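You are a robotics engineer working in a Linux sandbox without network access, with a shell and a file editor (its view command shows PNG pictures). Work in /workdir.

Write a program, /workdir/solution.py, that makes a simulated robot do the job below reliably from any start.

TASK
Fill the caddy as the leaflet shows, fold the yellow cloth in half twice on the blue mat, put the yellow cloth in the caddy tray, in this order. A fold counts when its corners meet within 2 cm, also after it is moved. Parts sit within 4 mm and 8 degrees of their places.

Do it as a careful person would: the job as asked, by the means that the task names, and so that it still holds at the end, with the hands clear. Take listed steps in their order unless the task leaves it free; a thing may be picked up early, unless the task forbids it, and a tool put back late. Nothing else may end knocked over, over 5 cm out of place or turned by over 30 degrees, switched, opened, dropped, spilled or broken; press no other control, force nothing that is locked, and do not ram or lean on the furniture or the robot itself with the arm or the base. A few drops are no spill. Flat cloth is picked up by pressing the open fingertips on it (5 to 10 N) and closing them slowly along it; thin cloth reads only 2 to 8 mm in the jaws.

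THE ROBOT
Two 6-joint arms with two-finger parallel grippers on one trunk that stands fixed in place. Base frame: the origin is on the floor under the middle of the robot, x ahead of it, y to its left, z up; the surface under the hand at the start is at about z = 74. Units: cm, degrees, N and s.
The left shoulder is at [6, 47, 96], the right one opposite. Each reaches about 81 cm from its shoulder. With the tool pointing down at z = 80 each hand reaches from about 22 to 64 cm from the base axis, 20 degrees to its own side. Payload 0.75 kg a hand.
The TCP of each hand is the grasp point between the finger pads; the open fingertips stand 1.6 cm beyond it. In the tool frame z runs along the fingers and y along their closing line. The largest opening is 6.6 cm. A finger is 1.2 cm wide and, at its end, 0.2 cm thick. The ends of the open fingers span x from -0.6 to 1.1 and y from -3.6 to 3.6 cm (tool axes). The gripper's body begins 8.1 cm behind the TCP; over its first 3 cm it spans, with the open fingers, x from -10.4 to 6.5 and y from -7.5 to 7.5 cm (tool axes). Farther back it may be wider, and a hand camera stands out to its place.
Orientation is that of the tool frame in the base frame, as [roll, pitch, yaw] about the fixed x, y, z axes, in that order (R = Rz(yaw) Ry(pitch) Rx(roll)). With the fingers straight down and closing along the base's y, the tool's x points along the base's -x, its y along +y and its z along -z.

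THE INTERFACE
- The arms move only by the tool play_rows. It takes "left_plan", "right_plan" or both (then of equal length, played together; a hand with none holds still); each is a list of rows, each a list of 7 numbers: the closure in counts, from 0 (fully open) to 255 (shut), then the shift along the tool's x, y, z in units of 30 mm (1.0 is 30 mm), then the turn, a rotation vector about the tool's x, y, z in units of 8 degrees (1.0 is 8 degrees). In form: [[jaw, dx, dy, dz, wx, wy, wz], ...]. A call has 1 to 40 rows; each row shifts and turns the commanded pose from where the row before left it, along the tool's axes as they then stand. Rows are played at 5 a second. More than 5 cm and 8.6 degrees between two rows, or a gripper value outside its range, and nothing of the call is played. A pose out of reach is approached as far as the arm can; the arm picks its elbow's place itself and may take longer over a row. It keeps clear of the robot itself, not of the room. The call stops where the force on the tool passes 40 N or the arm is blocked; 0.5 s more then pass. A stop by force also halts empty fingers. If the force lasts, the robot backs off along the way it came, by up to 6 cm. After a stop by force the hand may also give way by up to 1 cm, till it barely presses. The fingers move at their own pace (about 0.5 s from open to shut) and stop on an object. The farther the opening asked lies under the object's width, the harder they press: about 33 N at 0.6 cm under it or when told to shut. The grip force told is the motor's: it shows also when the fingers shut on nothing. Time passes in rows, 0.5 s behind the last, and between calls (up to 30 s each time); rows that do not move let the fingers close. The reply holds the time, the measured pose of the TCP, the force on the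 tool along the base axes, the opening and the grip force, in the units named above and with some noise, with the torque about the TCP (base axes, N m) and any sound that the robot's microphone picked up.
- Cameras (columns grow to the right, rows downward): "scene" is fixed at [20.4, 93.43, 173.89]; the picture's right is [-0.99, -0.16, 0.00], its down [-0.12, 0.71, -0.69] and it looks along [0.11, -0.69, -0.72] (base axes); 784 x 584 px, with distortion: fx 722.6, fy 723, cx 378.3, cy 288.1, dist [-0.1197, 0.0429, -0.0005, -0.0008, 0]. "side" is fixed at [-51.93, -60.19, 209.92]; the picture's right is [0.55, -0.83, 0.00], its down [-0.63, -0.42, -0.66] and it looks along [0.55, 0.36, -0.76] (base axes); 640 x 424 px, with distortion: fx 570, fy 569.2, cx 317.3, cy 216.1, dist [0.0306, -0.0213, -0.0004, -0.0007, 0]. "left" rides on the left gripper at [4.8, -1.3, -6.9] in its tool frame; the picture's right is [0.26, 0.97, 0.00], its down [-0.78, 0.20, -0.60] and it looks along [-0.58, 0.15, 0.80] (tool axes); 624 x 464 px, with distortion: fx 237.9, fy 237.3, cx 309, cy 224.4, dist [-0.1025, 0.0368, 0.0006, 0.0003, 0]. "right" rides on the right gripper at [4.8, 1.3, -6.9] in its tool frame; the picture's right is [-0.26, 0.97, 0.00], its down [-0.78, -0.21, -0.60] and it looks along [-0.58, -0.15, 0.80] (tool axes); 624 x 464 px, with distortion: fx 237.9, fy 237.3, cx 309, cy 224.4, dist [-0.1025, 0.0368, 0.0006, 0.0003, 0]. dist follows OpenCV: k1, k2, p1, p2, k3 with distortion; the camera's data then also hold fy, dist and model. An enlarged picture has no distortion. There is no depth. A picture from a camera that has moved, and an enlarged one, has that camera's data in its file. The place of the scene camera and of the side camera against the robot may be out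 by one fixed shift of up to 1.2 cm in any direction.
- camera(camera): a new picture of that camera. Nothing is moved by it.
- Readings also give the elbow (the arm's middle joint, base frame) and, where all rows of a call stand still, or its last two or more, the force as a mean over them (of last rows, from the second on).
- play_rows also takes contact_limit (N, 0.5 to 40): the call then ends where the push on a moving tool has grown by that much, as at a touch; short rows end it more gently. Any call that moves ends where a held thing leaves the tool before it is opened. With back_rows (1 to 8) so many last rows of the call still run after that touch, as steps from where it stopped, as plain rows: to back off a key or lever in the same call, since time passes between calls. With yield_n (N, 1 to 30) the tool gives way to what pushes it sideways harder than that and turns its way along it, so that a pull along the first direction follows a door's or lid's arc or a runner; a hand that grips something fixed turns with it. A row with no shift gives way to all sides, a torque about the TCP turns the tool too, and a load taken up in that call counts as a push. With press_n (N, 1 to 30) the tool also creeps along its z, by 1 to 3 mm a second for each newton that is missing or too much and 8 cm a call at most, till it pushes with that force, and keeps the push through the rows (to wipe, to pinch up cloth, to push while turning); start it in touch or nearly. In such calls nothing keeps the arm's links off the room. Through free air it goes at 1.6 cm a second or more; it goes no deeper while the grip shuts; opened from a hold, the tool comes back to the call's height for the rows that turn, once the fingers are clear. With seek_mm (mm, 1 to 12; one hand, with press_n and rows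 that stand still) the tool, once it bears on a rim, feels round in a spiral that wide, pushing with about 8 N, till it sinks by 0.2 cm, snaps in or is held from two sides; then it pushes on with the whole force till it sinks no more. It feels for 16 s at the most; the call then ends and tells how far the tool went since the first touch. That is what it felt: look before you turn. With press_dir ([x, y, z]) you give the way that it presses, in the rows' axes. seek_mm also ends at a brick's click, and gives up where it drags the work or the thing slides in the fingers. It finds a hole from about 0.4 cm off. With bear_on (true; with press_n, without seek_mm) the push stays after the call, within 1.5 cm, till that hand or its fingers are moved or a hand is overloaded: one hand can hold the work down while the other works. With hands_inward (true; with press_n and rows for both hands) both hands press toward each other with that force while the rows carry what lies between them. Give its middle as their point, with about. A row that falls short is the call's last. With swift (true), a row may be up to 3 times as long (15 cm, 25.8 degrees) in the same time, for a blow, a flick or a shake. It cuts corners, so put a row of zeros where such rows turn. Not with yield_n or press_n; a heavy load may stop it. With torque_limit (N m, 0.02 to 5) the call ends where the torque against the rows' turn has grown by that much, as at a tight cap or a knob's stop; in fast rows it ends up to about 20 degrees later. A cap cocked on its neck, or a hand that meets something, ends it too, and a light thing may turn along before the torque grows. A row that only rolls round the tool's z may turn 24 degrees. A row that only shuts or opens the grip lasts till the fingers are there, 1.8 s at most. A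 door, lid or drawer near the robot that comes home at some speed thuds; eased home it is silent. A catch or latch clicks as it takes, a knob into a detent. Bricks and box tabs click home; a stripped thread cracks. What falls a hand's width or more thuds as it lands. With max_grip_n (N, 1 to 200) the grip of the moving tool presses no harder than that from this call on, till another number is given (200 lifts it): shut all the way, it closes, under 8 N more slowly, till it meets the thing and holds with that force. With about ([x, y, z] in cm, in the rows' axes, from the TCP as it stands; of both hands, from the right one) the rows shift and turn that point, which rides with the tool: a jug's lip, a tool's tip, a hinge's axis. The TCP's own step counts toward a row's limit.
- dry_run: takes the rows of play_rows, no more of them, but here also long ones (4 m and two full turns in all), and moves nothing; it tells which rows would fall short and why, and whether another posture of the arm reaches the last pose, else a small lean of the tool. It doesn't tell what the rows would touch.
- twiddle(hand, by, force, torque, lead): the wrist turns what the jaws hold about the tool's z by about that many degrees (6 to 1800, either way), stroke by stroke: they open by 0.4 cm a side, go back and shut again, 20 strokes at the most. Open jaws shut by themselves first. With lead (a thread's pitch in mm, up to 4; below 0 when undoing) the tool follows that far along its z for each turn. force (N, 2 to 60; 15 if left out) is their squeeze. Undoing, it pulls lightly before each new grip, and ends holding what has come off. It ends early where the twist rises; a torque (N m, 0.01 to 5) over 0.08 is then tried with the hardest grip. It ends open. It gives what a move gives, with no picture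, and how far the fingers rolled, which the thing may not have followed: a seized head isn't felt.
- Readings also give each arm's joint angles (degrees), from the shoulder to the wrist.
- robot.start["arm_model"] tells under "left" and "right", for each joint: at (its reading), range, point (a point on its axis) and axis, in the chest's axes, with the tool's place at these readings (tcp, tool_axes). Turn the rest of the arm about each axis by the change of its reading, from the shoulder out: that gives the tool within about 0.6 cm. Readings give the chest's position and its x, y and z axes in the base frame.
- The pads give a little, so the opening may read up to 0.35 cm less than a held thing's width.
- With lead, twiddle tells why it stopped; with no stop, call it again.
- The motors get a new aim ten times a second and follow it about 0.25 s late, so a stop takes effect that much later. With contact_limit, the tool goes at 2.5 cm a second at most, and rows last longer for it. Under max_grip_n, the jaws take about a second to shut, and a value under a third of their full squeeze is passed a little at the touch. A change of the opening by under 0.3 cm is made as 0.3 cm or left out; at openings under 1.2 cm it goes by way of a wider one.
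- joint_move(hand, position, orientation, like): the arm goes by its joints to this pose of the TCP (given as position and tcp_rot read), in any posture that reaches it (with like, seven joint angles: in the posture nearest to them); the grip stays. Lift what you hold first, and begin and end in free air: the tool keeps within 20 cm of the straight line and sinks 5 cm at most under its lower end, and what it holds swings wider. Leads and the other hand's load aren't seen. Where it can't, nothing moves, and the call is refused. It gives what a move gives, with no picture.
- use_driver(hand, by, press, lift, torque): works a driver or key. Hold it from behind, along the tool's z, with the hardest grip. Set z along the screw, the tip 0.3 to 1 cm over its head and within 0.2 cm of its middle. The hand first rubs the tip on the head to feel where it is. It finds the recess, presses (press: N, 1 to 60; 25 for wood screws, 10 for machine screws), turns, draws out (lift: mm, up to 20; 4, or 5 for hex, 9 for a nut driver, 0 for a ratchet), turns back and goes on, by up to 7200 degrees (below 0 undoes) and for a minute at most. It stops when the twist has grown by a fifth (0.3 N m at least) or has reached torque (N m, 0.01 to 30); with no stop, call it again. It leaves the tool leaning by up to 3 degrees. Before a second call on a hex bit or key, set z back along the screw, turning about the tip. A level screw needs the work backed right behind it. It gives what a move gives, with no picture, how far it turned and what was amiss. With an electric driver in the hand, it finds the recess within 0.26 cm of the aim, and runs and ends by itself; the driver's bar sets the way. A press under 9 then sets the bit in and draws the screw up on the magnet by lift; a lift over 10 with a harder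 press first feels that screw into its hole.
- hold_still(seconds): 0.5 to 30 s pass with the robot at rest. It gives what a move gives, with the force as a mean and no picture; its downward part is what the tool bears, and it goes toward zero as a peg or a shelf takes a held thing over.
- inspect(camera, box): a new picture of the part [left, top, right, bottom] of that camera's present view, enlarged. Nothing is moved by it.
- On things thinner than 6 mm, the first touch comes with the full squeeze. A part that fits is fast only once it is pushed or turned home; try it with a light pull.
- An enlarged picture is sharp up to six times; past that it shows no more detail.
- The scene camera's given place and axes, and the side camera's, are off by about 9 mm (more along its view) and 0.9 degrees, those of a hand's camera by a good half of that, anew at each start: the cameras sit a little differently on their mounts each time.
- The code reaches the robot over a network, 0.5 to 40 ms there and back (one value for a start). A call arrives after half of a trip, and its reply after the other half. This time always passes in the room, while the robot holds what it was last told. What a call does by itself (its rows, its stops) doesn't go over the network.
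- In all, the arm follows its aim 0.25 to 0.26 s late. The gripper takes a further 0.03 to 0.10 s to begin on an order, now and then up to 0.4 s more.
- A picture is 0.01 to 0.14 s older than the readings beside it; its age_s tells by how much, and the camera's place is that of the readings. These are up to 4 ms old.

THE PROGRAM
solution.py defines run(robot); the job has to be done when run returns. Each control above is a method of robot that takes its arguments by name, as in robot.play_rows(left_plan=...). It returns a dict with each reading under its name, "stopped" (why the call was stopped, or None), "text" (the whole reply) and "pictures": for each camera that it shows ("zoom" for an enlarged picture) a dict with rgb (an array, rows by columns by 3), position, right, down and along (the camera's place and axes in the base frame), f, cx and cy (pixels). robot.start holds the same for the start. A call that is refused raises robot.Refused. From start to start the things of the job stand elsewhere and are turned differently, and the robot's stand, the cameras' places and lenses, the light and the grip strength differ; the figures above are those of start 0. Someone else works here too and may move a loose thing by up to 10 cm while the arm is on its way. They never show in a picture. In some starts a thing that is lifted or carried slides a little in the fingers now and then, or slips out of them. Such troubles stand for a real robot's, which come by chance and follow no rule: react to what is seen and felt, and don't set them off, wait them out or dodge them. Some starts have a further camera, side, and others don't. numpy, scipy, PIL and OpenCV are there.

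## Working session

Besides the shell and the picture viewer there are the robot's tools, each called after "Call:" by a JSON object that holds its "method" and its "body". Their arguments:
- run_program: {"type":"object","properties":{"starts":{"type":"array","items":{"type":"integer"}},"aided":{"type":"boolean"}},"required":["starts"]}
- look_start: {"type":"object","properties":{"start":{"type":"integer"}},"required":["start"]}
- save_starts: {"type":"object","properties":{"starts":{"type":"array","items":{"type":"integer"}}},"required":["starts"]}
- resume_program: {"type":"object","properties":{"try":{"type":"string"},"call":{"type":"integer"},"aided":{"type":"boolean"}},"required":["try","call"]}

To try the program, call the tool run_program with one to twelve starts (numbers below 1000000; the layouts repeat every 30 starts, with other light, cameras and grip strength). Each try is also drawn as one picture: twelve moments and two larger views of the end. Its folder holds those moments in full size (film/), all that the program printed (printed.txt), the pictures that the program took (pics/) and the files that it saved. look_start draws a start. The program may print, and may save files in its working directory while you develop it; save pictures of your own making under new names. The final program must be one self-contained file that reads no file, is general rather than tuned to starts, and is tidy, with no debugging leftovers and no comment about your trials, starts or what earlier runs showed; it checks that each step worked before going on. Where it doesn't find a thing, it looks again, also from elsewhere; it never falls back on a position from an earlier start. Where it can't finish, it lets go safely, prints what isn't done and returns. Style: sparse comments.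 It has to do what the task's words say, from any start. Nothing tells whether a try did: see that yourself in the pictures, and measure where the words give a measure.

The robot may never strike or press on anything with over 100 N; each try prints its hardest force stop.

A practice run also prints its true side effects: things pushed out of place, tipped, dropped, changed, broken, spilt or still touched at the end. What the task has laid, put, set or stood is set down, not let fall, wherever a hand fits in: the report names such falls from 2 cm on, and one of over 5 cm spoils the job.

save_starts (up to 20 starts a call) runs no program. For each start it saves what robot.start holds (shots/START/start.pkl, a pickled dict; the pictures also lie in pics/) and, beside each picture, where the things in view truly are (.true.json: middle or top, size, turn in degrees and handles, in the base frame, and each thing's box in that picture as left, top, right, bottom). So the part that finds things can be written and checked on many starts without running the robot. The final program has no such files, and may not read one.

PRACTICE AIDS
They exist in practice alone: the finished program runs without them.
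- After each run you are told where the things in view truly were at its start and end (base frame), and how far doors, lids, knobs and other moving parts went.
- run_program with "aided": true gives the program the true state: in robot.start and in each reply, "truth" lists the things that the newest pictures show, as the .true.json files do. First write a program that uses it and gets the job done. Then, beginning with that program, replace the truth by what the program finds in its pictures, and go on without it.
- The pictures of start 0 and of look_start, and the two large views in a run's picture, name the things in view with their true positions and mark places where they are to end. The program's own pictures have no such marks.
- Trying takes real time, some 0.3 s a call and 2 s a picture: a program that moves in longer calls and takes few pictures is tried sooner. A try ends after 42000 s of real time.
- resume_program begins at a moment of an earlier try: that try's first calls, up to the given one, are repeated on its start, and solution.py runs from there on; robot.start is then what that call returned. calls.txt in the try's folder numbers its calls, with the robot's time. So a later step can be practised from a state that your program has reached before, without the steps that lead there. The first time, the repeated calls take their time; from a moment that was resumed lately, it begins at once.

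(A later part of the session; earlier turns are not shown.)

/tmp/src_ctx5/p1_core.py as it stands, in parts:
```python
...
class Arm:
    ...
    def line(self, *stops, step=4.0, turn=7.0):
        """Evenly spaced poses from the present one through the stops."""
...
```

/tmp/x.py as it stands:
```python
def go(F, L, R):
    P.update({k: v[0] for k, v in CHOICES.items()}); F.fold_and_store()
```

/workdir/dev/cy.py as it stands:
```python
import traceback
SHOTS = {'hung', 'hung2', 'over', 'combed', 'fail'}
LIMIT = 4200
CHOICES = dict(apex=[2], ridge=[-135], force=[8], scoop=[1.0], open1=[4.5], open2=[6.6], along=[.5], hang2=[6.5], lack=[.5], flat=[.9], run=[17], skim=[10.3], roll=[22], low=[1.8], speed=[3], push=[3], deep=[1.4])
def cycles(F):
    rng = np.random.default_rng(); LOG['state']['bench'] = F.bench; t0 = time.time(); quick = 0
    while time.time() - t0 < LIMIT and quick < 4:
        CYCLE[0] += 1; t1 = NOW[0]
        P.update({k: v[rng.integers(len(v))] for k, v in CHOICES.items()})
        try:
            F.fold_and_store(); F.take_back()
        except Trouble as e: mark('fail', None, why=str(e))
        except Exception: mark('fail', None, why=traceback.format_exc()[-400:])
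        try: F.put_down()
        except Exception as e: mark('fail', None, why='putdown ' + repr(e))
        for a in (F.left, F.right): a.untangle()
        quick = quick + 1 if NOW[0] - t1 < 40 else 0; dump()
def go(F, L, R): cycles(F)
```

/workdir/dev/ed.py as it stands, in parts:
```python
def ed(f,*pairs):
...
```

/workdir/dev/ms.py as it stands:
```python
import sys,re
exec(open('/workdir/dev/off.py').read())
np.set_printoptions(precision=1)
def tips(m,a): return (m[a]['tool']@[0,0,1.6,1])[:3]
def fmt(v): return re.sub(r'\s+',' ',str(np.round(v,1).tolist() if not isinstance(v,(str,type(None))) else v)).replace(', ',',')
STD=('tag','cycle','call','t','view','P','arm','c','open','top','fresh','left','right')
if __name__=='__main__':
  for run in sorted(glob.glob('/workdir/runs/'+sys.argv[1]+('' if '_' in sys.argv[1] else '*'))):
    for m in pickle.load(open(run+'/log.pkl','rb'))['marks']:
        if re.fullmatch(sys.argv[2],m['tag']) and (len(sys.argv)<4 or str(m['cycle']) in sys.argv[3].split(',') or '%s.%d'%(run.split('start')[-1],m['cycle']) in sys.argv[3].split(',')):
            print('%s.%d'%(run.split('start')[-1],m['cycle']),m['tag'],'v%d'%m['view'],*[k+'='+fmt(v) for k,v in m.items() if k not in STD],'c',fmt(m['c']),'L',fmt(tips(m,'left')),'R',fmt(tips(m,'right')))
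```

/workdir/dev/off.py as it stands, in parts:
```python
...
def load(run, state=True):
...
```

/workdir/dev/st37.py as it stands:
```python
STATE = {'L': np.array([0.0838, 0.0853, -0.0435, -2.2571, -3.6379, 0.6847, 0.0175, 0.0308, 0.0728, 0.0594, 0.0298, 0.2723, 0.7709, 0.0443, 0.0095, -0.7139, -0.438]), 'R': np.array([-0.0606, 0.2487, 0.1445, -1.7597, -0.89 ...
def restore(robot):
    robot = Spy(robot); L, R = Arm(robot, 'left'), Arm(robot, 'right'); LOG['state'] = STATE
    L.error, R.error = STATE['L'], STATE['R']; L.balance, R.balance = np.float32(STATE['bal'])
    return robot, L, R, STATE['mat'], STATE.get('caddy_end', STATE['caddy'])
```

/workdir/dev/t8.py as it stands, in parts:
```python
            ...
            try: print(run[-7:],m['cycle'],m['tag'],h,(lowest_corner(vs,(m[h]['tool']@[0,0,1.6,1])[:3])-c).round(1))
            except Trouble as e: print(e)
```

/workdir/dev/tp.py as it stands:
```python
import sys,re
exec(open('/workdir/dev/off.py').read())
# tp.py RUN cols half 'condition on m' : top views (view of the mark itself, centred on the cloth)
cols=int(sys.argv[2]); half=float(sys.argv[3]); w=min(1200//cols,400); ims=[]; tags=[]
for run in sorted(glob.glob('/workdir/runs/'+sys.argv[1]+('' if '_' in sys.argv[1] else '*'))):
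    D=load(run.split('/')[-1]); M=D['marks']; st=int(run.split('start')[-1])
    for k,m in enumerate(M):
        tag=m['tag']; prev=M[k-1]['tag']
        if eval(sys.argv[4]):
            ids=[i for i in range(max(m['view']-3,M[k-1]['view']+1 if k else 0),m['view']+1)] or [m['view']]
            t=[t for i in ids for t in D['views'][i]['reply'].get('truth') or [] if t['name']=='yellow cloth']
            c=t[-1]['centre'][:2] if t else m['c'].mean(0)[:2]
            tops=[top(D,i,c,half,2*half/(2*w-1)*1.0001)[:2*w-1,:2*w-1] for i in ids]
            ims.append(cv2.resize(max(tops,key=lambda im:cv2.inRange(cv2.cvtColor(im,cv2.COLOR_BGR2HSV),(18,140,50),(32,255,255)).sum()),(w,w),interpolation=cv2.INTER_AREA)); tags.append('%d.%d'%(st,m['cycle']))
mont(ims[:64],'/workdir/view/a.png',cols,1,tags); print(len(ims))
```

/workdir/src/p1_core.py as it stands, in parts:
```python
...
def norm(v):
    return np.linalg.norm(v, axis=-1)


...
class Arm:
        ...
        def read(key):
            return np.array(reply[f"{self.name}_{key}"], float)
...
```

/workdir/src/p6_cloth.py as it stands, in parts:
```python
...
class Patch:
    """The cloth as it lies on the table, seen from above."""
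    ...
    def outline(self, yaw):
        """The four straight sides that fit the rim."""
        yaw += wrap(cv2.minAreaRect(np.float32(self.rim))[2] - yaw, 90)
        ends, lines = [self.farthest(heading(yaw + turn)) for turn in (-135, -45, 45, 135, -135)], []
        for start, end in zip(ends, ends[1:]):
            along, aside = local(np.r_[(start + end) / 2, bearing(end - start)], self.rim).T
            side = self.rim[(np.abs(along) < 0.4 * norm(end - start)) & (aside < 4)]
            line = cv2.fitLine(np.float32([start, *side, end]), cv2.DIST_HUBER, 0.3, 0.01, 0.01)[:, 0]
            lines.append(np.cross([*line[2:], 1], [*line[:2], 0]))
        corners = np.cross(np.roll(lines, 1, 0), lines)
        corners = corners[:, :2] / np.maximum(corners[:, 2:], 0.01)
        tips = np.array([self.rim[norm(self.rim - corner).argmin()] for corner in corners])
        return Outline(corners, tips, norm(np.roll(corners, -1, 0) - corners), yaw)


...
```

Call:
{"method": "resume_program", "body": {"try": "057_start37", "call": 369, "aided": true}}

```text
start 37: the program ran to its end; ended at 740 s after 123 calls; force stops 0; side effects: none; picture: runs/064_start37/film.png
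truly, at the start (base frame, cm): air duster middle [34.0, -14.0, 79.9], turned -58.0 degrees; putty pot middle [36.6, -29.4, 76.8], turned -135.0 degrees; screen spray middle [39.1, -37.9, 79.3], turned 152.0 degrees; swab tube middle [52.3, -32.7, 78.0], turned -28.0 degrees; keyboard brush middle [37.3, -21.6, 77.8], turned -156.0 degrees; yellow cloth middle [47.0, 25.1, 76.0], its own corners [[37.2, 23.8, 75.2], [43.2, 21.0, 74.3], [56.1, 19.1, 74.3], [46.5, 38.0, 74.4]], 23% lying open; blue mat top [42.7, 18.0, 74.2], turned -77.0 degrees; caddy tray top [52.8, -15.6, 74.4], turned -77.0 degrees; caddy middle [55.7, -14.9, 75.5], turned -77.0 degrees
truly, at the end (base frame, cm): air duster middle [62.9, -6.4, 80.3], turned -65.0 degrees; putty pot middle [64.0, -11.8, 77.2], turned -75.0 degrees; screen spray middle [64.8, -16.6, 79.7], turned -141.0 degrees; swab tube middle [65.6, -20.7, 78.4], turned 45.0 degrees; keyboard brush middle [66.4, -24.5, 78.2], turned -103.0 degrees; yellow cloth middle [44.4, 16.1, 74.5], its own corners [[27.5, 28.4, 74.3], [36.4, 1.3, 74.3], [60.0, 4.0, 76.4], [56.4, 31.8, 74.3]], 93% lying open; blue mat top [42.7, 18.0, 74.2], turned -77.0 degrees; caddy tray top [51.3, -17.5, 74.4], turned -79.0 degrees; caddy middle [54.3, -16.9, 75.5], turned -79.0 degrees; leaflet middle [80.4, 21.8, 87.3], turned -81.0 degrees
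truly, parts that move: white spares box right back ear turns from 90 (shut) to 0 (open) degrees: 0 at the start, 0 to 0 on the way, 0 at the end; white spares box right lid wing turns from 90 (shut) to 0 (open) degrees: 0 at the start, 0 to 0 on the way, 0 at the end; white spares box right side turns from 90 (shut) to 0 (open) degrees: 0 at the start, 0 to 0 on the way, 0 at the end; white spares box right front ear turns from 90 (shut) to 0 (open) degrees: -0 at the start, -0 to -0 on the way, -0 at the end; white spares box wall top turns from 90 (shut) to 0 (open) degrees: -0 at the start, -0 to -0 on the way, -0 at the end; white spares box front wall turns from 90 (shut) to 0 (open) degrees: -0 at the start, -0 to -0 on the way, -0 at the end
 try: go(*setup(robot))
         ~~^^^^^^^^^^^^^^^
  File "solution.py", line 1975, in go
    P.update({k: v[0] for k, v in CHOICES.items()}); F.fold_and_store()
                                                     ~~~~~~~~~~~~~~~~^^
  File "solution.py", line 1855, in fold_and_store
    self.first_fold(self.lay_flat())
                    ~~~~~~~~~~~~~^^
  File "solution.py", line 1852, in lay_flat
    raise Trouble("the cloth does not lie flat")
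<run_path>.Trouble: the cloth does not lie flat

t 740.0 620
```

```bash
cd /workdir; python3 dev/ms.py 064 '(?!press|close|hover).*' | sed 's/ L \[.*//; s/corners=[^ ]*//'; python3 dev/tp.py 064 4 22 "tag in ('found','stretched','smoothed','turned','strip','square','stored')"
```

```text
37.0 found v3 sides=[20.8,6472.6,2872.1,3817.3] lack=[0.7,0.2,6452.5,3818.0] area=81.7  c [[57.4,29.1,74.3],[57.2,2.7,75.7],[37.6,-3.7,74.3],[28.6,24.7,74.7]]
37.0 pinched v5 opening=3.5 gap=[0.0] c [[58.3,30.1,74.5],[61.4,5.2,74.3],[37.3,-2.9,74.3],[29.9,26.0,74.7]]
37.0 pinched v7 opening=4.5 gap=[2.3] c [[55.8,28.2,75.6],[65.1,6.5,74.1],[37.4,-1.5,74.3],[31.0,27.5,74.7]]
37.0 length v10 length=29.5 c [[38.2,9.9,125.1],[38.9,3.1,105.8],[36.0,6.0,92.2],[36.3,11.0,100.7]]
37.0 tip v13 tip=[36.9,6.2,95.3] c [[37.9,9.6,124.0],[38.5,3.0,104.6],[35.6,6.1,91.1],[35.5,11.0,99.7]]
37.0 caught v14 gap=1.6 c [[37.9,9.6,124.0],[38.1,2.6,104.7],[36.1,7.0,91.2],[35.9,11.9,99.9]]
37.0 length v17 length=30.6 c [[38.8,0.1,93.9],[39.9,-7.2,104.5],[35.2,-10.4,125.6],[33.5,-11.9,108.7]]
37.0 tip v20 tip=[39.1,-0.6,95.0] c [[38.3,0.3,92.8],[39.7,-7.1,103.3],[34.9,-10.2,124.7],[32.9,-12.0,107.8]]
37.0 caught v21 gap=1.5 c [[38.5,-0.3,92.8],[39.5,-6.4,103.4],[34.9,-10.2,124.7],[32.9,-11.7,107.7]]
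37.0 length v24 length=34.6 c [[35.2,9.6,126.5],[31.1,4.9,102.0],[40.2,3.1,89.6],[38.9,16.8,104.0]]
37.0 tip v27 tip=[41.7,2.4,95.1] c [[35.6,9.5,129.5],[31.7,4.0,105.4],[40.7,2.9,93.0],[39.1,16.5,107.0]]
37.0 caught v28 gap=1.8 c [[35.6,9.5,129.5],[31.6,4.1,105.4],[41.2,2.9,93.1],[37.3,17.5,107.3]]
37.0 combed v29 c [[-10.2,18.5,89.5],[9.0,-0.9,83.4],[-10.1,-18.6,90.3],[6.8,-0.6,83.8]]
37.0 trail v31 spot=[46.3,19.5] wide=8.8 far=22.9 c [[27.0,38.7,74.7],[49.5,20.3,74.3],[32.9,-0.8,78.4],[47.5,20.2,74.8]]
37.0 pinched v33 opening=2.8 gap=[0.0] c [[28.3,39.1,74.4],[49.7,19.6,74.3],[32.9,-0.8,78.4],[47.7,19.9,74.7]]
37.0 pinched v35 opening=3.1 gap=[2.9] c [[30.3,39.6,75.1],[50.0,19.1,74.3],[32.8,-0.8,78.4],[46.9,20.2,75.1]]
37.0 paged v36 c [[36.4,36.6,75.2],[50.0,19.1,74.3],[32.9,-0.8,78.4],[32.5,18.0,91.7]]
37.0 hung v37 c [[26.8,27.2,79.7],[31.7,2.1,80.8],[28.3,-0.4,106.8],[25.1,25.3,104.4]]
37.0 spread v40 sides=[6155.5,6181.4,4030.3,3990.7] lack=[3.2,6152.3,0.7,3993.8] area=93.5  c [[27.5,28.4,74.3],[36.4,1.3,74.3],[60.0,4.0,76.4],[56.4,31.8,74.3]]
1
```

View /workdir/view/a.png

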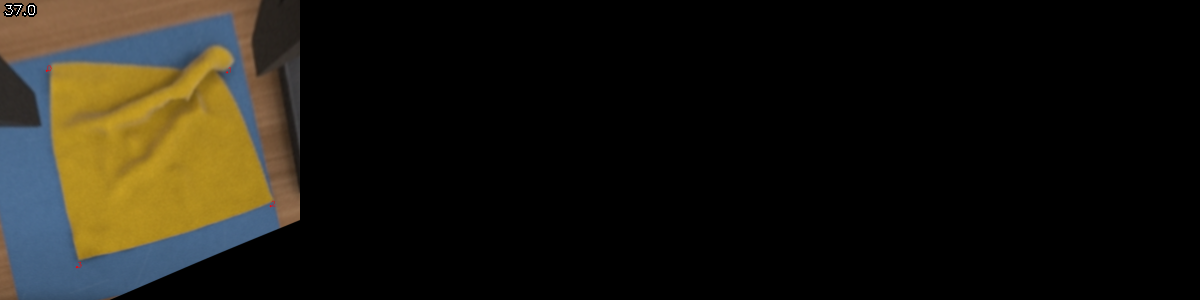

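```bash
cd /workdir && python3 - <<'E'
exec(open('dev/ed.py').read())
ed('src/p6_cloth.py',"lines.append(np.cross([*line[2:], 1], [*line[:2], 0]))","lines.append(np.cross([*line[2:], 1], [*line[:2], 0]) * np.sign(line[:2] @ (end - start)))")
ed('dev/rs.py',"    except Exception:","    except Trouble as e: print(e)\n    except Exception:")
E
dev/mk.sh dev/st37.py dev/rs.py dev/cy.py dev/ex.py /tmp/x.py; cat dev/off.py; cat > /tmp/t.py <<'E'
exec(open('/workdir/dev/off.py').read())
np.set_printoptions(precision=1)
for run in ('057_start30','057_start32','057_start45','057_start47'):
  D=load(run)
  for k,m in enumerate(D['marks']):
    if m['tag']=='corners' and m['open']>.92:
        p=Patch([D['V'][i] for i in range(D['marks'][k-1]['view']+1,m['view']+1)],m['c'].mean(0)); o=p.outline(D['state']['bench'][2])
        j=[norm(m['c'][:,:2]-c).argmin() for c in o.corners]
        print(run[-2:],m['cycle'],m['open'],o.sides,norm(o.tips-o.corners),j,m['c'][j,2],(o.corners-m['c'][j,:2]).ravel())
E
python3 /tmp/t.py
```

```text
import sys, glob, pickle, os
sys.path.insert(0,'/workdir/dev')
exec(''.join(open(f).read() for f in sorted(glob.glob('/workdir/src/p*.py'))))
from mont import mont
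import truth as TR
np.set_printoptions(precision=2,suppress=True,linewidth=200)
class Rb: pass
def load(run, state=True):
    run = sorted(glob.glob('/workdir/runs/'+run))[-1]
    D=pickle.load(open(run+'/log.pkl','rb')); rb=Rb(); rb.start=D['start']
    arms={n:Arm(rb,n) for n in ('left','right')}
    if state and 'state' in D: arms['left'].error=D['state']['L']; arms['right'].error=D['state']['R']
    if state and 'bal' in D.get('state',{}): arms['left'].balance,arms['right'].balance=D['state']['bal']
    fs=[f for f in sorted(glob.glob(run+'/pics/*.png'),key=lambda f:int(f.split('/')[-1].split('_')[0])) if '/000_' not in f][-len(D['views']):]
    def view(i):
        l=D['views'][i]; a=arms[l['cam']]; a.note(l['reply'])
        v=View(a,dict(l['pic'],rgb=cv2.imread(fs[i])[...,::-1].copy())); v.call=l['call']; v.truth={t['name']:t for t in l['reply'].get('truth') or []}; v.tool=a.tool; v.log=l; v.file=fs[i]
        return v
    D.update(arms=arms,view=view,n=len(D['views']),files=fs,run=run)
    return D
def bgr(v): return cv2.imread(v.file)
def dots(im,px,col=(0,0,255),r=1,k=1):
    for p in np.reshape(px,(-1,2)):
        if np.abs(p).max()<5000: cv2.circle(im,(int((p[0]*k+(k-1)/2)*16),int((p[1]*k+(k-1)/2)*16)),int(r*16),col,-1,cv2.LINE_AA,4)
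def top(D,i,centre,half=22,cell=.07,z=74.35):
    l=D['views'][i]; sp=grid((0,0),half,cell); sp=np.stack([centre[0]-sp[...,1],centre[1]-sp[...,0]],-1)
    if l['cam'] in D['arms']: v=D['view'](i); cam=v.frame
    else: v=View(D['arms']['left'],dict(l['pic'],rgb=cv2.imread(D['files'][i]))); cam=v.reading
    im=np.uint8(sample(cv2.imread(D['files'][i]),v.project(at_height(sp,z),cam)))
    for t in l['reply'].get('truth') or []:
        if t['name']=='yellow cloth':
            for n,c in enumerate(t['own_corners']):
                p=(int((centre[1]-c[1]+half)/cell),int((centre[0]-c[0]+half)/cell)); cv2.circle(im,p,2,(0,0,255),-1); cv2.putText(im,str(n),p,0,.5,(0,0,255))
    return im
def marked(D,i):
    im=cv2.imread(D['files'][i])
    if D['views'][i]['cam'] in D['arms']:
        v=D['view'](i)
        if 'yellow cloth' in v.truth: dots(im,v.project(np.array(v.truth['yellow cloth']['own_corners'])),(0,0,255),2.5)
    return imTraceback (most recent call last):
  File "/tmp/t.py", line 7, in <module>
    p=Patch([D['V'][i] for i in range(D['marks'][k-1]['view']+1,m['view']+1)],m['c'].mean(0)); o=p.outline(D['state']['bench'][2])
             ~^^^^^
KeyError: 'V'
```

```bash
cd /workdir && sed -i "s/D\['V'\]\[i\]/D['view'](i)/" /tmp/t.py && python3 /tmp/t.py
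```

```text
30 2 0.93 [26.7 27.3 29.2 29.8] [0.6 1.  1.  0.5] [np.int64(1), np.int64(0), np.int64(3), np.int64(2)] [74.9 76.8 74.3 74.3] [-0.3  0.4  2.2  1.3  0.3  1.  -0.   0.7]
30 3 0.94 [28.7 28.1 28.  28.9] [0.7 0.2 0.8 0.7] [np.int64(2), np.int64(3), np.int64(0), np.int64(1)] [74.3 76.  74.3 74.5] [-0.2  0.5  0.9  0.7  0.4  0.2 -0.7  0.4]
32 2 0.97 [29.  28.6 29.1 29.3] [0.5 1.5 0.1 0.4] [np.int64(0), np.int64(3), np.int64(2), np.int64(1)] [74.5 75.  74.8 74.8] [ 0.9 -0.1  2.7 -1.1  0.8 -0.2  0.9  0.1]
32 7 0.97 [29.4 28.5 28.7 29.4] [0.3 0.2 0.1 2.3] [np.int64(2), np.int64(1), np.int64(0), np.int64(3)] [74.3 74.1 75.4 75.3] [ 0.9  0.1  1.2  0.2  0.9  0.  -2.6  1. ]
45 1 0.98 [29.  28.2 29.9 29.2] [0.7 0.2 0.2 0.6] [np.int64(1), np.int64(2), np.int64(3), np.int64(0)] [75.  74.9 74.3 74.3] [-1.5 -0.2 -1.1 -0.4 -0.1 -0.7 -0.7 -0.3]
47 2 1.0 [29.5 29.  29.7 29.4] [0.4 0.2 0.1 0.3] [np.int64(0), np.int64(1), np.int64(2), np.int64(3)] [74.3 74.2 75.3 74.3] [ 0.4 -0.1  0.6 -0.3  1.2 -0.4  0.9 -0.2]
```

Call:
{"method": "resume_program", "body": {"try": "057_start37", "call": 369, "aided": true}}

```text
start 37: the program ran to its end; ended at 810 s after 169 calls; force stops 0; side effects: none; picture: runs/065_start37/film.png
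truly, at the start (base frame, cm): air duster middle [34.0, -14.0, 79.9], turned -58.0 degrees; putty pot middle [36.6, -29.4, 76.8], turned -135.0 degrees; screen spray middle [39.1, -37.9, 79.3], turned 152.0 degrees; swab tube middle [52.3, -32.7, 78.0], turned -28.0 degrees; keyboard brush middle [37.3, -21.6, 77.8], turned -156.0 degrees; yellow cloth middle [47.0, 25.1, 76.0], its own corners [[37.2, 23.8, 75.2], [43.2, 21.0, 74.3], [56.1, 19.1, 74.3], [46.5, 38.0, 74.4]], 23% lying open; blue mat top [42.7, 18.0, 74.2], turned -77.0 degrees; caddy tray top [52.8, -15.6, 74.4], turned -77.0 degrees; caddy middle [55.7, -14.9, 75.5], turned -77.0 degrees
truly, at the end (base frame, cm): air duster middle [62.9, -6.4, 80.3], turned -65.0 degrees; putty pot middle [64.0, -11.8, 77.2], turned -75.0 degrees; screen spray middle [64.8, -16.6, 79.7], turned -141.0 degrees; swab tube middle [65.6, -20.7, 78.4], turned 45.0 degrees; keyboard brush middle [66.4, -24.5, 78.2], turned -103.0 degrees; yellow cloth middle [50.7, -17.9, 74.9], its own corners [[43.0, -12.3, 76.0], [42.0, -13.2, 74.5], [41.9, -13.6, 75.0], [43.5, -12.7, 74.7]], 26% lying open; blue mat top [42.7, 18.0, 74.2], turned -77.0 degrees; caddy tray top [51.3, -17.5, 74.4], turned -79.0 degrees; caddy middle [54.3, -16.9, 75.5], turned -79.0 degrees
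truly, parts that move: white spares box right back ear turns from 90 (shut) to 0 (open) degrees: 0 at the start, 0 to 0 on the way, 0 at the end; white spares box right lid wing turns from 90 (shut) to 0 (open) degrees: 0 at the start, 0 to 0 on the way, 0 at the end; white spares box right side turns from 90 (shut) to 0 (open) degrees: 0 at the start, 0 to 0 on the way, 0 at the end; white spares box right front ear turns from 90 (shut) to 0 (open) degrees: -0 at the start, -0 to -0 on the way, -0 at the end; white spares box wall top turns from 90 (shut) to 0 (open) degrees: -0 at the start, -0 to -0 on the way, -0 at the end; white spares box inner wall turns from 90 (shut) to 0 (open) degrees: 0 at the start, 0 to 0 on the way, 0 at the end; white spares box front wall turns from 90 (shut) to 0 (open) degrees: -0 at the start, -0 to -0 on the way, -0 at the end
t 809.6 591
```

```bash
cd /workdir; python3 dev/ms.py 065 '(?!press|close|hover|pinched).*' | sed 's/ L \[.*//; s/corners=[^ ]*//'; python3 dev/tp.py 065 4 22 "tag in ('stretched','smoothed','turned','strip','square','stored')"
```

```text
37.0 found v3 sides=[20.9,26.5,29.9,30.3] lack=[0.7,0.2,1.7,0.9] area=81.8  c [[57.4,29.1,74.3],[57.2,2.7,75.7],[37.6,-3.7,74.3],[28.6,24.7,74.7]]
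37.0 pulled v3 ways=[[-4.3,3.1],[-1.9,2.5]] force=[[-6.9,-13.8,5.1],[13.0,-6.7,6.9]] c [[55.7,31.0,74.3],[61.7,3.9,74.3],[33.5,-0.1,74.3],[27.6,26.0,74.7]]
37.0 stretched v5 sides=[28.4,29.3,27.8,27.6] lack=[0.3,0.8,0.3,0.2] area=92.4  c [[54.9,32.1,74.3],[61.6,3.9,74.3],[33.2,-0.9,74.3],[27.5,26.1,74.7]]
37.0 smoothed v7 sides=[28.4,29.4,27.9,27.6] lack=[0.3,0.8,0.3,0.2] area=92.7  c [[54.9,32.1,74.3],[61.6,3.9,74.3],[33.2,-0.9,74.3],[27.5,26.1,74.7]]
37.0 hung v14 c [[19.1,28.8,78.8],[26.7,0.9,77.1],[27.7,1.2,104.9],[23.6,25.2,105.9]]
37.0 turned v16 sides=[29.0,29.0,29.4,29.2] lack=[0.6,0.2,0.9,0.3] area=98.3  c [[26.3,28.4,74.4],[32.4,-0.2,75.6],[60.2,4.9,75.1],[54.5,32.0,75.1]]
37.0 pulled v16 ways=[[0.6,-0.3],[0.8,-0.5]] force=[[-7.5,-10.3,6.5],[-12.6,4.9,9.2]] c [[26.9,28.7,74.4],[32.6,-0.1,75.6],[60.3,4.6,75.1],[55.2,31.6,75.1]]
37.0 stretched v19 sides=[29.0,29.0,29.4,29.2] lack=[0.7,0.3,1.2,0.4] area=98.5  c [[26.9,28.6,74.4],[32.5,-0.1,75.7],[60.3,4.6,75.1],[55.0,31.7,75.1]]
37.0 smoothed v22 sides=[29.0,29.0,29.1,29.0] lack=[0.6,0.4,0.6,0.5] area=97.4  c [[27.0,28.6,74.4],[32.5,0.1,75.5],[60.4,4.5,75.1],[55.3,32.3,75.2]]
37.0 hung1 v25 c [[40.0,30.9,75.4],[45.1,2.0,75.1],[47.9,2.3,75.2],[43.3,30.4,75.7]]
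37.0 strip v27 sides=[14.8,29.4,15.0,29.7] lack=[0.8,0.1,0.1,0.5]  c [[29.1,28.1,74.5],[34.1,-0.7,75.8],[34.7,-1.3,74.3],[31.5,26.7,74.3]]
37.0 draped v34 c [[32.1,15.7,77.2],[31.8,10.9,78.2],[31.8,13.1,77.7],[33.2,13.1,78.4]]
37.0 combed2 v35 c [[22.7,9.4,80.5],[27.4,8.4,81.2],[24.7,8.4,81.1],[25.5,9.6,81.8]]
37.0 over v37 c [[27.9,29.4,75.2],[28.2,24.4,75.9],[27.5,27.1,75.7],[28.6,26.7,76.5]]
37.0 down v38 crease=[38.6,8.4] c [[28.4,22.7,75.3],[29.0,20.4,74.3],[27.5,20.6,74.6],[30.3,21.7,74.3]]
37.0 square v39 yaw=9.2 sides=[14.7,14.3,15.5,15.3] area=226.6 crease=[38.6,8.4] lean=[42,12] c [[28.4,22.8,75.3],[29.0,20.5,74.3],[27.5,20.7,74.6],[30.3,21.8,74.3]]
37.0 under v42 tool=[38.0,10.0,76.7,6.4,42.9,4.5] c [[28.4,22.8,75.3],[29.0,20.5,74.3],[27.5,20.7,74.6],[30.3,21.8,74.3]]
37.0 taken v43 c [[28.2,21.9,75.4],[28.7,20.2,74.3],[27.3,20.5,74.6],[29.2,21.4,74.3]]
37.0 in v44 c [[43.0,-12.3,76.0],[42.0,-13.2,74.5],[41.9,-13.6,75.0],[43.5,-12.8,74.7]]
37.0 stored v45 c [[43.0,-12.3,76.0],[42.0,-13.2,74.5],[41.9,-13.6,75.0],[43.5,-12.7,74.7]]
8
```

View /workdir/view/a.png

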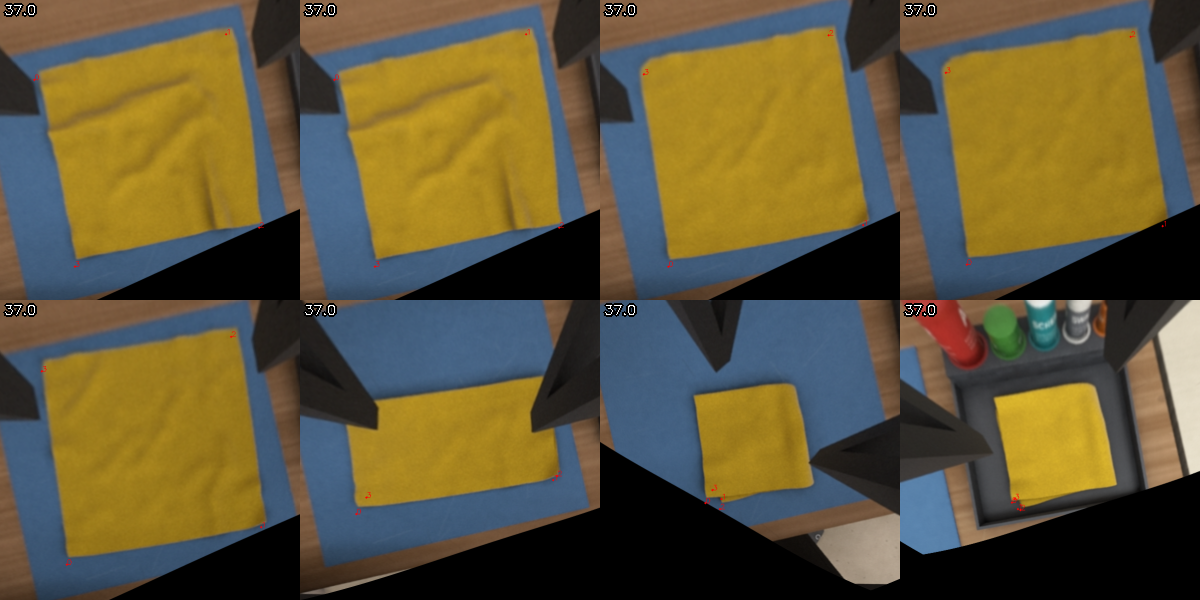

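```bash
cd /workdir; cat src/p4_items.py src/p5_caddy.py; cat dev/cs.py
```

```text
# ---------------------------------------------------------------- finding the items

Place = namedtuple("Place", "foot axis")
UP = np.array([0.0, 0.0, 1.0])


def standing_evidence(view, item, spots):
    """For each spot, how well the picture shows the item standing there, from 0 to 1."""
    camera = view.frame
    near = unit(camera[:2, 3] - spots[..., :2])
    aside = left_of(near)

    def around(image, radius, angles, z):
        offsets = radius * heading(np.array(angles))
        return sample(image, view.project(
            np.array([spots + at_height(a * near + b * aside, z) for a, b in offsets]), camera))

    def stands_out(inner, angles, z):
        return np.clip(norm(around(shades, body + 0.7, angles, z) - inner) / 1.2 - 0.7, 0, 1).mean(0)

    body, waist, shades = item.width / 2, max(0.52 * item.shoulder, 3.6), np.sqrt(view.rgb)
    top = around(view.mask(item.cap), item.cap_width / 4, (0, 90, 180, 270), item.height).mean(0)
    top *= stands_out(around(shades, 0, (0,), item.height), range(80, 281, 40), item.height) ** 1.5
    label = np.sqrt(np.mean([around(view.mask(item.label), body, (-40, 0, 40), waist + dz)
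                             for dz in (-0.6, 0.6)], (0, 1)))
    label *= stands_out(around(shades, body, (-40, 0, 40), waist).mean(0), (-90, 90), waist)
    ground = around(view.mask("wood") | view.mask("blue"), body + 1.2, (-100, -50, 0, 50, 100), 0).mean(0)
    from_above = norm(camera[:2, 3] - spots[:, :2]) < 0.2 * (camera[2, 3] - spots[:, 2])
    return (top * np.maximum(label, 0.7 * from_above)
            * np.where(spots[:, 2] > TABLE, 1, np.clip(0.35 + 1.5 * ground, 0, 1)))


def lying_evidence(view, item, middles, axis):
    """For each spot, how well the picture shows the item lying there along this axis, from 0 to 1."""
    camera = view.frame
    aside = unit(np.cross(axis, camera[:3, 3] - middles))

    def share(colour, heights, offsets):
        points = [middles + (z - item.height / 2) * axis + y * aside for z in heights for y in offsets]
        return sample(view.mask(colour), view.project(np.array(points), camera)).mean(0)

    radius, rungs = item.width / 2, item.shoulder * np.array([0.08, 0.22, 0.92, 0.42, 0.55, 0.74])
    inner = -0.5 * radius, 0, 0.5 * radius
    spill = (share(item.colour, rungs[1:4], (-radius - 0.7, radius + 0.7))
             + 0.5 * share(item.colour, (-1.5, item.height + 1.5), (0,)))
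    return (share(item.colour, rungs[:3], inner) ** 2 * np.sqrt(share(item.label, rungs[3:], inner))
            * share(item.cap, (item.height - 0.4, item.height - 1.2), (0,)) * np.clip(1 - 1.5 * spill, 0, 1))


def outline_contrast(view, item, feet, axis):
    """For each foot, how sharply the colour changes across the outline that the item would have."""
    camera = view.frame
    offset = camera[:3, 3] - feet.mean(0)
    aside = np.cross(axis, offset)
    axes = np.array([np.cross(unit(aside), axis), unit(aside), axis])
    body, cap = item.width / 2, item.cap_width / 2
    flank = np.degrees(np.arccos(min(body / norm(aside), 1)))
    marks = [(body, side * flank, z) for side in (-1, 1) for z in np.linspace(0.4 * axis[2], 1, 7) * item.shoulder]
    marks += [(r, a, z) for r, z in ((cap, item.height), (body, item.shoulder * axis[2]))
              for a in np.linspace(flank, 360 - flank, 14) + 180 * (not axis[2] and (offset @ axis < z) == (z > 0))]
    radius, angle, z = np.transpose(marks)
    endwise = (np.arange(len(z)) >= 14) * (1 - axis[2])
    normals = at_height((1 - endwise)[:, None] * heading(angle), endwise * np.sign(z - 1))
    inner, outer = (sample(np.sqrt(view.rgb), view.project(
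        feet[:, None] + (at_height(radius[:, None] * heading(angle), z) + gap * normals) @ axes, camera))
        for gap in np.array([-1, 1]) * norm(offset) / 200)
    shown = (inner.min(-1) > 0) & (outer.min(-1) > 0)
    return np.sqrt(norm(inner - outer))[:, shown.all(0)].sum(1)


def print_contrast(view, item, place):
    """How much the band where the label's title should be differs from the plain body."""
    aside = unit(np.cross(place.axis, view.frame[:3, 3] - place.foot))
    front = item.width / 2 * heading(np.arange(-55, 56, 5)) @ [np.cross(aside, place.axis), aside]
    heights = item.shoulder * np.array([0.12, 0.88, 0.61, 0.65, 0.69, 0.73])
    blue = sample(view.rgb[..., 2], view.project(place.foot + front + heights[:, None, None] * place.axis))
    return np.abs(blue[2:] - blue[:2].mean(0)).mean()


def best_place(views, item, evidence, feet, axes):
    """The place that the views agree on best, fitted to the item's outline, and how sure it is."""
    scores = np.sort(evidence, 0)[-2:].mean(0)
    foot, axis = feet[scores.argmax()], axes[scores.argmax()]
    witnesses = [view for view, e in zip(views, evidence[:, scores.argmax()]) if e >= 0.6 * scores.max()]
    feet, fits = at_height(grid(foot, 0.9, 0.06).reshape(-1, 2), foot[2]), []
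    for turn in (0,) if axis[2] else range(-12, 13, 3):
        turned = rot([0, 0, turn]) @ axis
        moved = feet + item.height / 2 * (axis - turned)
        contrast = sum(outline_contrast(view, item, moved, turned) for view in witnesses)
        fits.append((contrast.max(), Place(moved[contrast.argmax()], turned)))
    return scores.max(), max(fits, key=first)[1]


def find_standing(views, item, spots):
    evidence = np.array([standing_evidence(view, item, spots) for view in views])
    return best_place(views, item, evidence, spots, 0 * spots + UP)


def find_lying(views, item, spots, yaws=range(0, 360, 12)):
    middles = spots + item.width / 2 * UP
    close = sum(sample(cv2.blur(np.float32(view.mask(item.colour)), (41, 41)), view.project(middles)) for view in views)
    middles, axes = middles[close >= min(close.max(), 0.1)], at_height(heading(np.array(yaws)), 0)
    evidence = np.array([np.concatenate([lying_evidence(view, item, middles, axis) for axis in axes]) for view in views])
    feet = (middles - item.height / 2 * axes[:, None]).reshape(-1, 3)
    sure, place = best_place(views, item, evidence, feet, axes.repeat(len(middles), 0))
    if item.cap_width == item.width:
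        turned = Place(place.foot + item.height * place.axis, -place.axis)
        place = max(place, turned, key=lambda option: sum(print_contrast(view, item, option) for view in views))
    return sure, place


# ---------------------------------------------------------------- filling the caddy

def gripping(point, yaw, tilt):
    """The pose that has the point between its fingertips, with a level closing line."""
    return shifted(pose(point, point[2], yaw, tilt * heading(yaw)), -0.4 * np.sin(np.radians(tilt)) * heading(yaw))


def grips(arm, item, place, tilt):
    """The poses that hold the item at this place with the fingers tilted so far from its axis."""
    point = place.foot + max(4.6, item.shoulder - 1.8) * place.axis
    if place.axis[2]:
        turns = sorted(range(-140, 141, 10), key=abs) if abs(tilt) < 70 else ()
        return [gripping(point, bearing(arm.outward(point)) + turn, tilt) for turn in turns]
    side = 1 if tilt > 0 else -1
    cos, sin = heading(tilt - 90 * side)
    if cos < 0.69:
        return []
    tool = gripping(point, bearing(side * place.axis), tilt - 90 * side)
    return [arm.unwound(backed(tool, max(TIP - (item.width / 2 - 0.25 - 0.6 * abs(sin)) / cos, 0)))]


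def footed(tool, foot, point):
    """The pose, moved so that the held item's foot is at the point."""
    return np.r_[point - pose_frame(tool)[:3, :3] @ foot, tool[3:]]


Grasp = namedtuple("Grasp", "room arm tilt take")


class Filling:
    def __init__(self, table):
        self.table, self.left, self.right, self.places = table, table.left, table.right, table.places

    def overview(self, arm, point, distance=30):
        """Look at the point from three sides, and measure the caddy's place anew."""
        park(self.left if arm is self.right else self.right)
        arm.opening, ahead, views = arm.OPEN, arm.outward(point), []
        for side in (1, 0, -1):
            stances = [raised(facing(at_height(point, TABLE + 3), distance, bearing(ahead) + 35 * side,
                                     tilt * ahead - 8 * side * left_of(ahead)), CLEAR) for tilt in range(10, 51, 5)]
            travel(arm, next((s for s in stances if arm.reaches(s, 57)), within_reach(arm, stances[4])))
            views.append(look(arm))
        old = self.table.caddy
        fits = [fit for view in views if (fit := track_caddy(view, old)) is not None]
        rough = None if fits else find_rectangle(views, "dark", CADDY_SIZE, old[2] + np.arange(-30, 31, 2), old[:2], 30)
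        if rough is not None:
            fits = [fit for view in views if (fit := track_caddy(view, rough)) is not None]
        if fits:
            self.table.move_caddy(np.median(fits, 0))
        mark('overview', None, fits=len(fits), moved=self.table.caddy - old)  # dev
        return views

    def identify(self, views, item, near):
        well, spots = self.table.well(item), self.table.ground(near, 22)
        around = grid(well.foot, 2, 0.4).reshape(-1, 2)
        seated = find_standing(views, item, at_height(around[norm(around - well.foot[:2]) < 0.7], FLOOR))[0]
        perched, on_rim = find_standing(views, item, at_height(around, RIM))
        standing = max((seated, well), (0.8 * perched, on_rim), find_standing(views, item, spots), key=first)
        options = [(sure * sum(outline_contrast(view, item, place.foot[None], place.axis)[0] for view in views), place)
                   for sure, place in (standing, find_lying(views, item, spots)) if sure > 0.3]
        place = max(options, key=first)[1] if options else None
        mark('identify', None, item=item.name, kind='?' if place is None else 'W' if place is well else 'R' if place is on_rim else 'S' if place.axis[2] else 'L', place=np.r_[place] if place else np.zeros(6), true=where(item))  # dev
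        return place

    def locate(self, item):
        """Look for the item where it was last, then all round the caddy."""
        last = [self.places[item].foot[:2]] if item in self.places else []
        for near in last + list(placed(self.table.caddy, [(0, -14), (20, -10), (0, 10), (-22, -8)])):
            arm = self.right if norm(near - self.right.shoulder[:2]) < norm(near - self.left.shoulder[:2]) + 10 else self.left
            place = self.identify(self.overview(arm, near), item, near)
            if place is not None:
                self.places[item] = place
                return place
        raise Trouble(f"the {item.name} was not found")

    def best_grip(self, arm, item, places, tilt, spare=0.5, wanted=0.9):
        """The room that the best pose for one of these places leaves, with the pose and the place."""
        hand, best = hand_points(min(item.width + spare, arm.OPEN)), (-9, None, None)
        for place in places:
            for rank, tool in enumerate(grips(arm, item, place, tilt)):
                if best[0] < wanted - rank / 120 and arm.stretch(tool) < 59.8:
                    path = [backed(tool, distance) for distance in (0, 3, 6, 10)]
                    if arm.reaches(tool, 59.8) and arm.reaches(path[-1], 59.8):
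                        room = min(wanted, *(self.table.room(arm, p, hand, item) for p in path))
                        best = max(best, (room - rank / 120, tool, place), key=first)
        return best

    def plan(self, item, targets, steepest, least):
        source = self.places[item]
        best = Grasp(-0.65, None, 0, None)
        for tilt in sorted(range(0 if source.axis[2] else -steepest, steepest + 1, 4), key=abs):
            for arm in (self.right, self.left):
                if best.room < 0.9 - abs(tilt) / 200 and grips(arm, item, source, tilt):
                    room = self.best_grip(arm, item, targets, tilt)[0]
                    if room - abs(tilt) / 200 > best.room:
                        spare, take, _ = self.best_grip(arm, item, [source], tilt, 2.0, 1.5)
                        if spare > least:
                            best = max(best, Grasp(min(room, 0.6 * spare) - abs(tilt) / 200, arm, tilt, take), key=first)
        return best if best.arm else None

    def in_tray(self, item, turns=()):
        """Places in the tray where the item can wait for a better grip: upright, or lying so turned from the arm."""
        others = [foot + other.height / 2 * axis for other, (foot, axis) in self.places.items() if other is not item]
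        spots = [spot for spot in placed(self.table.caddy, [(3.5, -5, FLOOR), (-3.5, -5, FLOOR), (3.5, 0, FLOOR)])
                 if all(norm(spot - other) > 8 for other in others)]
        axes = at_height(heading(bearing(self.right.outward(self.table.caddy)) + np.array(turns)), 0)
        return ([Place(spot + item.width / 2 * UP - item.height / 2 * axis, axis) for axis in axes for spot in spots]
                or [Place(spot, UP) for spot in spots])

    def pick(self, item, grasp):
        """Gives the item's place in the tool's axes."""
        arm, tool, (foot, axis) = grasp.arm, grasp.take, self.places[item]
        park(self.left if arm is self.right else self.right)
        arm.opening = arm.OPEN
        travel(arm, backed(tool, 10))
        view, spots = look(arm), foot + 0.9 * item.shoulder * axis + at_height(grid((0, 0), 0.8, 0.4), 0)
        if sample(view.mask(item.colour) | view.mask(item.cap), view.project(spots)).mean() < 0.1:
            raise Trouble(f"the {item.name} is no longer where it was")
        arm.opening = min(item.width + 2.0, arm.OPEN)
        if arm.move(backed(tool, 7), backed(tool, 1), step=2.5, wait=1):
            raise Trouble(f"the way to the {item.name} is blocked")
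        arm.settle(tool, 0.15, 5 if axis[2] else 2, height=0.3)
        inverse = np.linalg.inv(arm.tool)
        arm.jaws(item.width - 0.2, rows=5, wait=1)
        arm.jaws(0)
        self.check_grip(item, arm)
        return Place((inverse @ [*foot, 1])[:3] * [1, 0, 1], inverse[:3, :3] @ axis)

    def check_grip(self, item, arm, stopped=None):
        if stopped or abs(arm.gap - item.width) > 0.6:
            raise Trouble(f"the {item.name} is not firmly in the hand")

    def carry(self, item, arm, held, tool):
        """Take the item to a pose by the lowest way that has room, going round the others if need be."""
        axes = [np.cross((0, 1, 0), held.axis), (0, 1, 0), held.axis]
        rims = [held.foot + at_height(item.width / 2 * heading(np.arange(0, 360, 45)), z) @ axes for z in (0, 3)]
        hand, start, tool = np.concatenate([hand_points(item.width), *rims]), arm.pose, arm.unwound(tool)
        detours = [(0, 0), *(size * heading(way) for size in (5, 9) for way in (0, 30, -30, 60, -60, 90, -90))]
        for lift, detour in product(range(4, 16, 2), detours):
            top = max(start[2] + lift, tool[2])
            stops = raised(start, top), raised(shifted(start, detour), top), raised(tool, top)
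            path = np.concatenate([np.linspace(*stops[:2], 6)[2:], np.linspace(*stops[1:], 24)[1:]])
            if all(self.table.room(arm, p, hand, item) > 1.3 for p in path) and arm.reaches(stops[1], 60.3):
                break
        mark('carry', None, lift=lift, detour=detour)  # dev
        stopped = arm.move(*stops, tool, step=2.5, wait=1)
        self.places[item] = Place(at_height(arm.pose, TABLE), UP)
        self.check_grip(item, arm, stopped)

    def seat(self, item, grasp, held):
        """Dip the tipped item's low edge into the well, draw it against the wall, right it and push it down."""
        arm = grasp.arm
        _, tool, well = self.best_grip(arm, item, [self.table.well(item)], grasp.tilt)
        mouth = np.r_[well.foot[:2], tool[5]]

        def over(forward, aside, z, tip=9):
            return footed(gripping(well.foot, tool[5], grasp.tilt + tip), held.foot, placed(mouth, [forward, aside, RIM + z]))

        def foot():
            point = arm.tool @ [*held.foot, 1]
            return np.r_[local(mouth, point), point[2] - RIM]

        self.carry(item, arm, held, over(0, 0, 1.8, 5))
        for forward, aside in ((0.35, 0), (0.6, 0.3), (0.6, -0.3)):
            arm.settle(over(forward, aside, 0.9), 0.12, 5, held.foot, 0.3)
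            arm.move(over(forward - 0.2, aside, -0.6), step=0.3)
            trace = []  # dev
            for count in range(9):
                trace.append(foot())  # dev
                if foot()[2] < -0.6 or foot()[0] < -0.8:
                    break
                arm.move(over(foot()[0] - 0.22, aside + 0.1 * (-1) ** count, foot()[2] - 0.13), wait=1)
            self.check_grip(item, arm)
            mark('dipped', arm, trace=np.array(trace), true=where(item))  # dev
            for tip in (9, 8, 6, 4, 2, 2):
                if -2.3 < foot()[2] < -0.4:
                    arm.move(over(*foot() * [foot()[2] > -1.5, 1, 1] - [0.1, 0, 0.5], tip), step=0.25, wait=1)
                    trace.append(foot())  # dev
            mark('seated', None, trace=np.array(trace[count + 1:]))  # dev
            if foot()[2] < -1.3:
                return self.let_go(item, arm, well, 0.5)
        raise Trouble(f"the {item.name} does not go into its well")

    def set_down(self, item, grasp, held, places):
        arm = grasp.arm
        _, tool, place = self.best_grip(arm, item, places, grasp.tilt)
        if tool is None:
            raise Trouble(f"there is no place for the {item.name}")
        self.carry(item, arm, held, footed(tool, held.foot, place.foot + 3.5 * UP))
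        arm.move(shifted(arm.pose, z=-2), step=1)
        arm.press([arm.row()] * 8, 2)
        self.let_go(item, arm, place, 1.5)

    def let_go(self, item, arm, place, spare):
        self.places[item] = place
        arm.jaws(item.width + spare, rows=4)
        arm.move(backed(arm.pose, 10), step=2.5)

    def fetch(self, item):
        """Take the item to its well or, if no grip does for that, to the tray."""
        aims = [([self.table.well(item)], 60), (self.in_tray(item), 68),
                (self.in_tray(item, (150, -150, 120, -120)), 132), (self.in_tray(item, (80, -80, 40, -40)), 132)]
        for least, (targets, steepest) in [*product([0.8], aims[:2]), *product([-0.8], aims)]:
            if grasp := self.plan(item, targets, steepest, least):
                break
        else:
            raise Trouble(f"the {item.name} is out of reach")
        mark('plan', None, item=item.name, hand=grasp.arm.name, tilt=grasp.tilt, room=grasp.room, steepest=steepest)  # dev
        arm, held = grasp.arm, None
        try:
            held = self.pick(item, grasp)
            if steepest == 60:
                self.seat(item, grasp, held)
            else:
                self.set_down(item, grasp, held, targets)
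        except Trouble as trouble:
            mark('trouble', None, why=str(trouble), gap=arm.gap)  # dev
            with suppress(Trouble):
                if held and abs(arm.gap - item.width) < 0.6:
                    return self.set_down(item, grasp, held, self.in_tray(item) + self.in_tray(item, range(0, 360, 45)))
            if held and arm.gap > 0.5:
                arm.press([arm.row()] * 25, 2)
            self.let_go(item, arm, self.places[item], 1.5)

    def draw_caddy(self):
        """Draw the caddy a little nearer if a well is at the end of the arms' reach."""
        arm, caddy, well = self.right, self.table.caddy, self.table.well(ITEMS[0]).foot
        if min(norm(well - hand.shoulder * [1, 1, 0] - FLOOR * UP) for hand in (self.left, arm)) < 75.8:
            return
        way = -min(norm(well[:2] - arm.shoulder[:2]) - 74.8, 3.4) * arm.outward(well)
        options = [rolled(placed(caddy, [u, v, TABLE + 0.9]), caddy[2] + yaw, 0, tilt) for tilt in (0, 20, -20)
                   for u, v, yaw in ((8, -13.1, 180), (11.7, -9, 90), (5, -13.1, 180), (11.7, -5, 90), (2, -13.1, 180))]
        tool = max(options, key=lambda t: arm.reaches(t) * min(
            1, *(self.table.room(arm, shifted(t, w, 2 * norm(w) / norm(way)), hand_points(2.8)) for w in (0 * way, way))))
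        park(self.left)
        arm.opening = 2.8
        travel(arm, shifted(tool, z=3))
        arm.settle(tool, 0.3, 3, height=0.25)
        arm.jaws(0, rows=3)
        mark('wall', arm, gap=arm.gap, way=way, tool=tool)  # dev
        arm.move(shifted(arm.pose, way), step=0.4, wait=1)
        arm.jaws(2.0)
        arm.move(shifted(arm.pose, z=6), step=2)

    def fill(self):
        self.draw_caddy()
        for item in ITEMS:
            for _ in range(8):
                if norm(self.locate(item).foot - self.table.well(item).foot) < 0.1:
                    break
                self.fetch(item)
            else:
                raise Trouble(f"the {item.name} is not in its well")
exec(open('/workdir/dev/off.py').read())
# one line per run: caddy events
for run in sorted(glob.glob('/workdir/runs/'+sys.argv[1]+'*')):
    if not os.path.exists(run+'/log.pkl'): continue
    D=pickle.load(open(run+'/log.pkl','rb')); s=''; name=None
    for m in D['marks']:
        t=m['tag']
        if t=='identify':
            it=[i for i in ITEMS if i.name==m['item']][0]
            if name!=it.name: name=it.name; s+=' |'+name.split()[1][:3]
            e=norm(m['place'][:3]+m['place'][3:]*it.height/2-m['true'][:3])
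            s+=' '+m['kind']+('!%.0f(v%d)'%(e,m['view']) if e>1.7 else '')
        if t=='plan': s+=' %s%d%s'%(m['hand'][0],m['tilt'],{60:'',68:'s',132:'l'}[m['steepest']])
        if t=='dipped': s+=' d%d'%len(m['trace'])
        if t=='seated' and len(m['trace']): s+='/%.1f'%-m['trace'][-1][2]
        if t=='trouble': s+=' <%s>'%m['why'].split()[-1]
        if t=='overview' and (m['fits']==0 or norm(m['moved'][:2])>1): s+=' {%d,%.1f}'%(m['fits'],norm(m['moved'][:2]))
    print(run.split('start')[-1],s)
```

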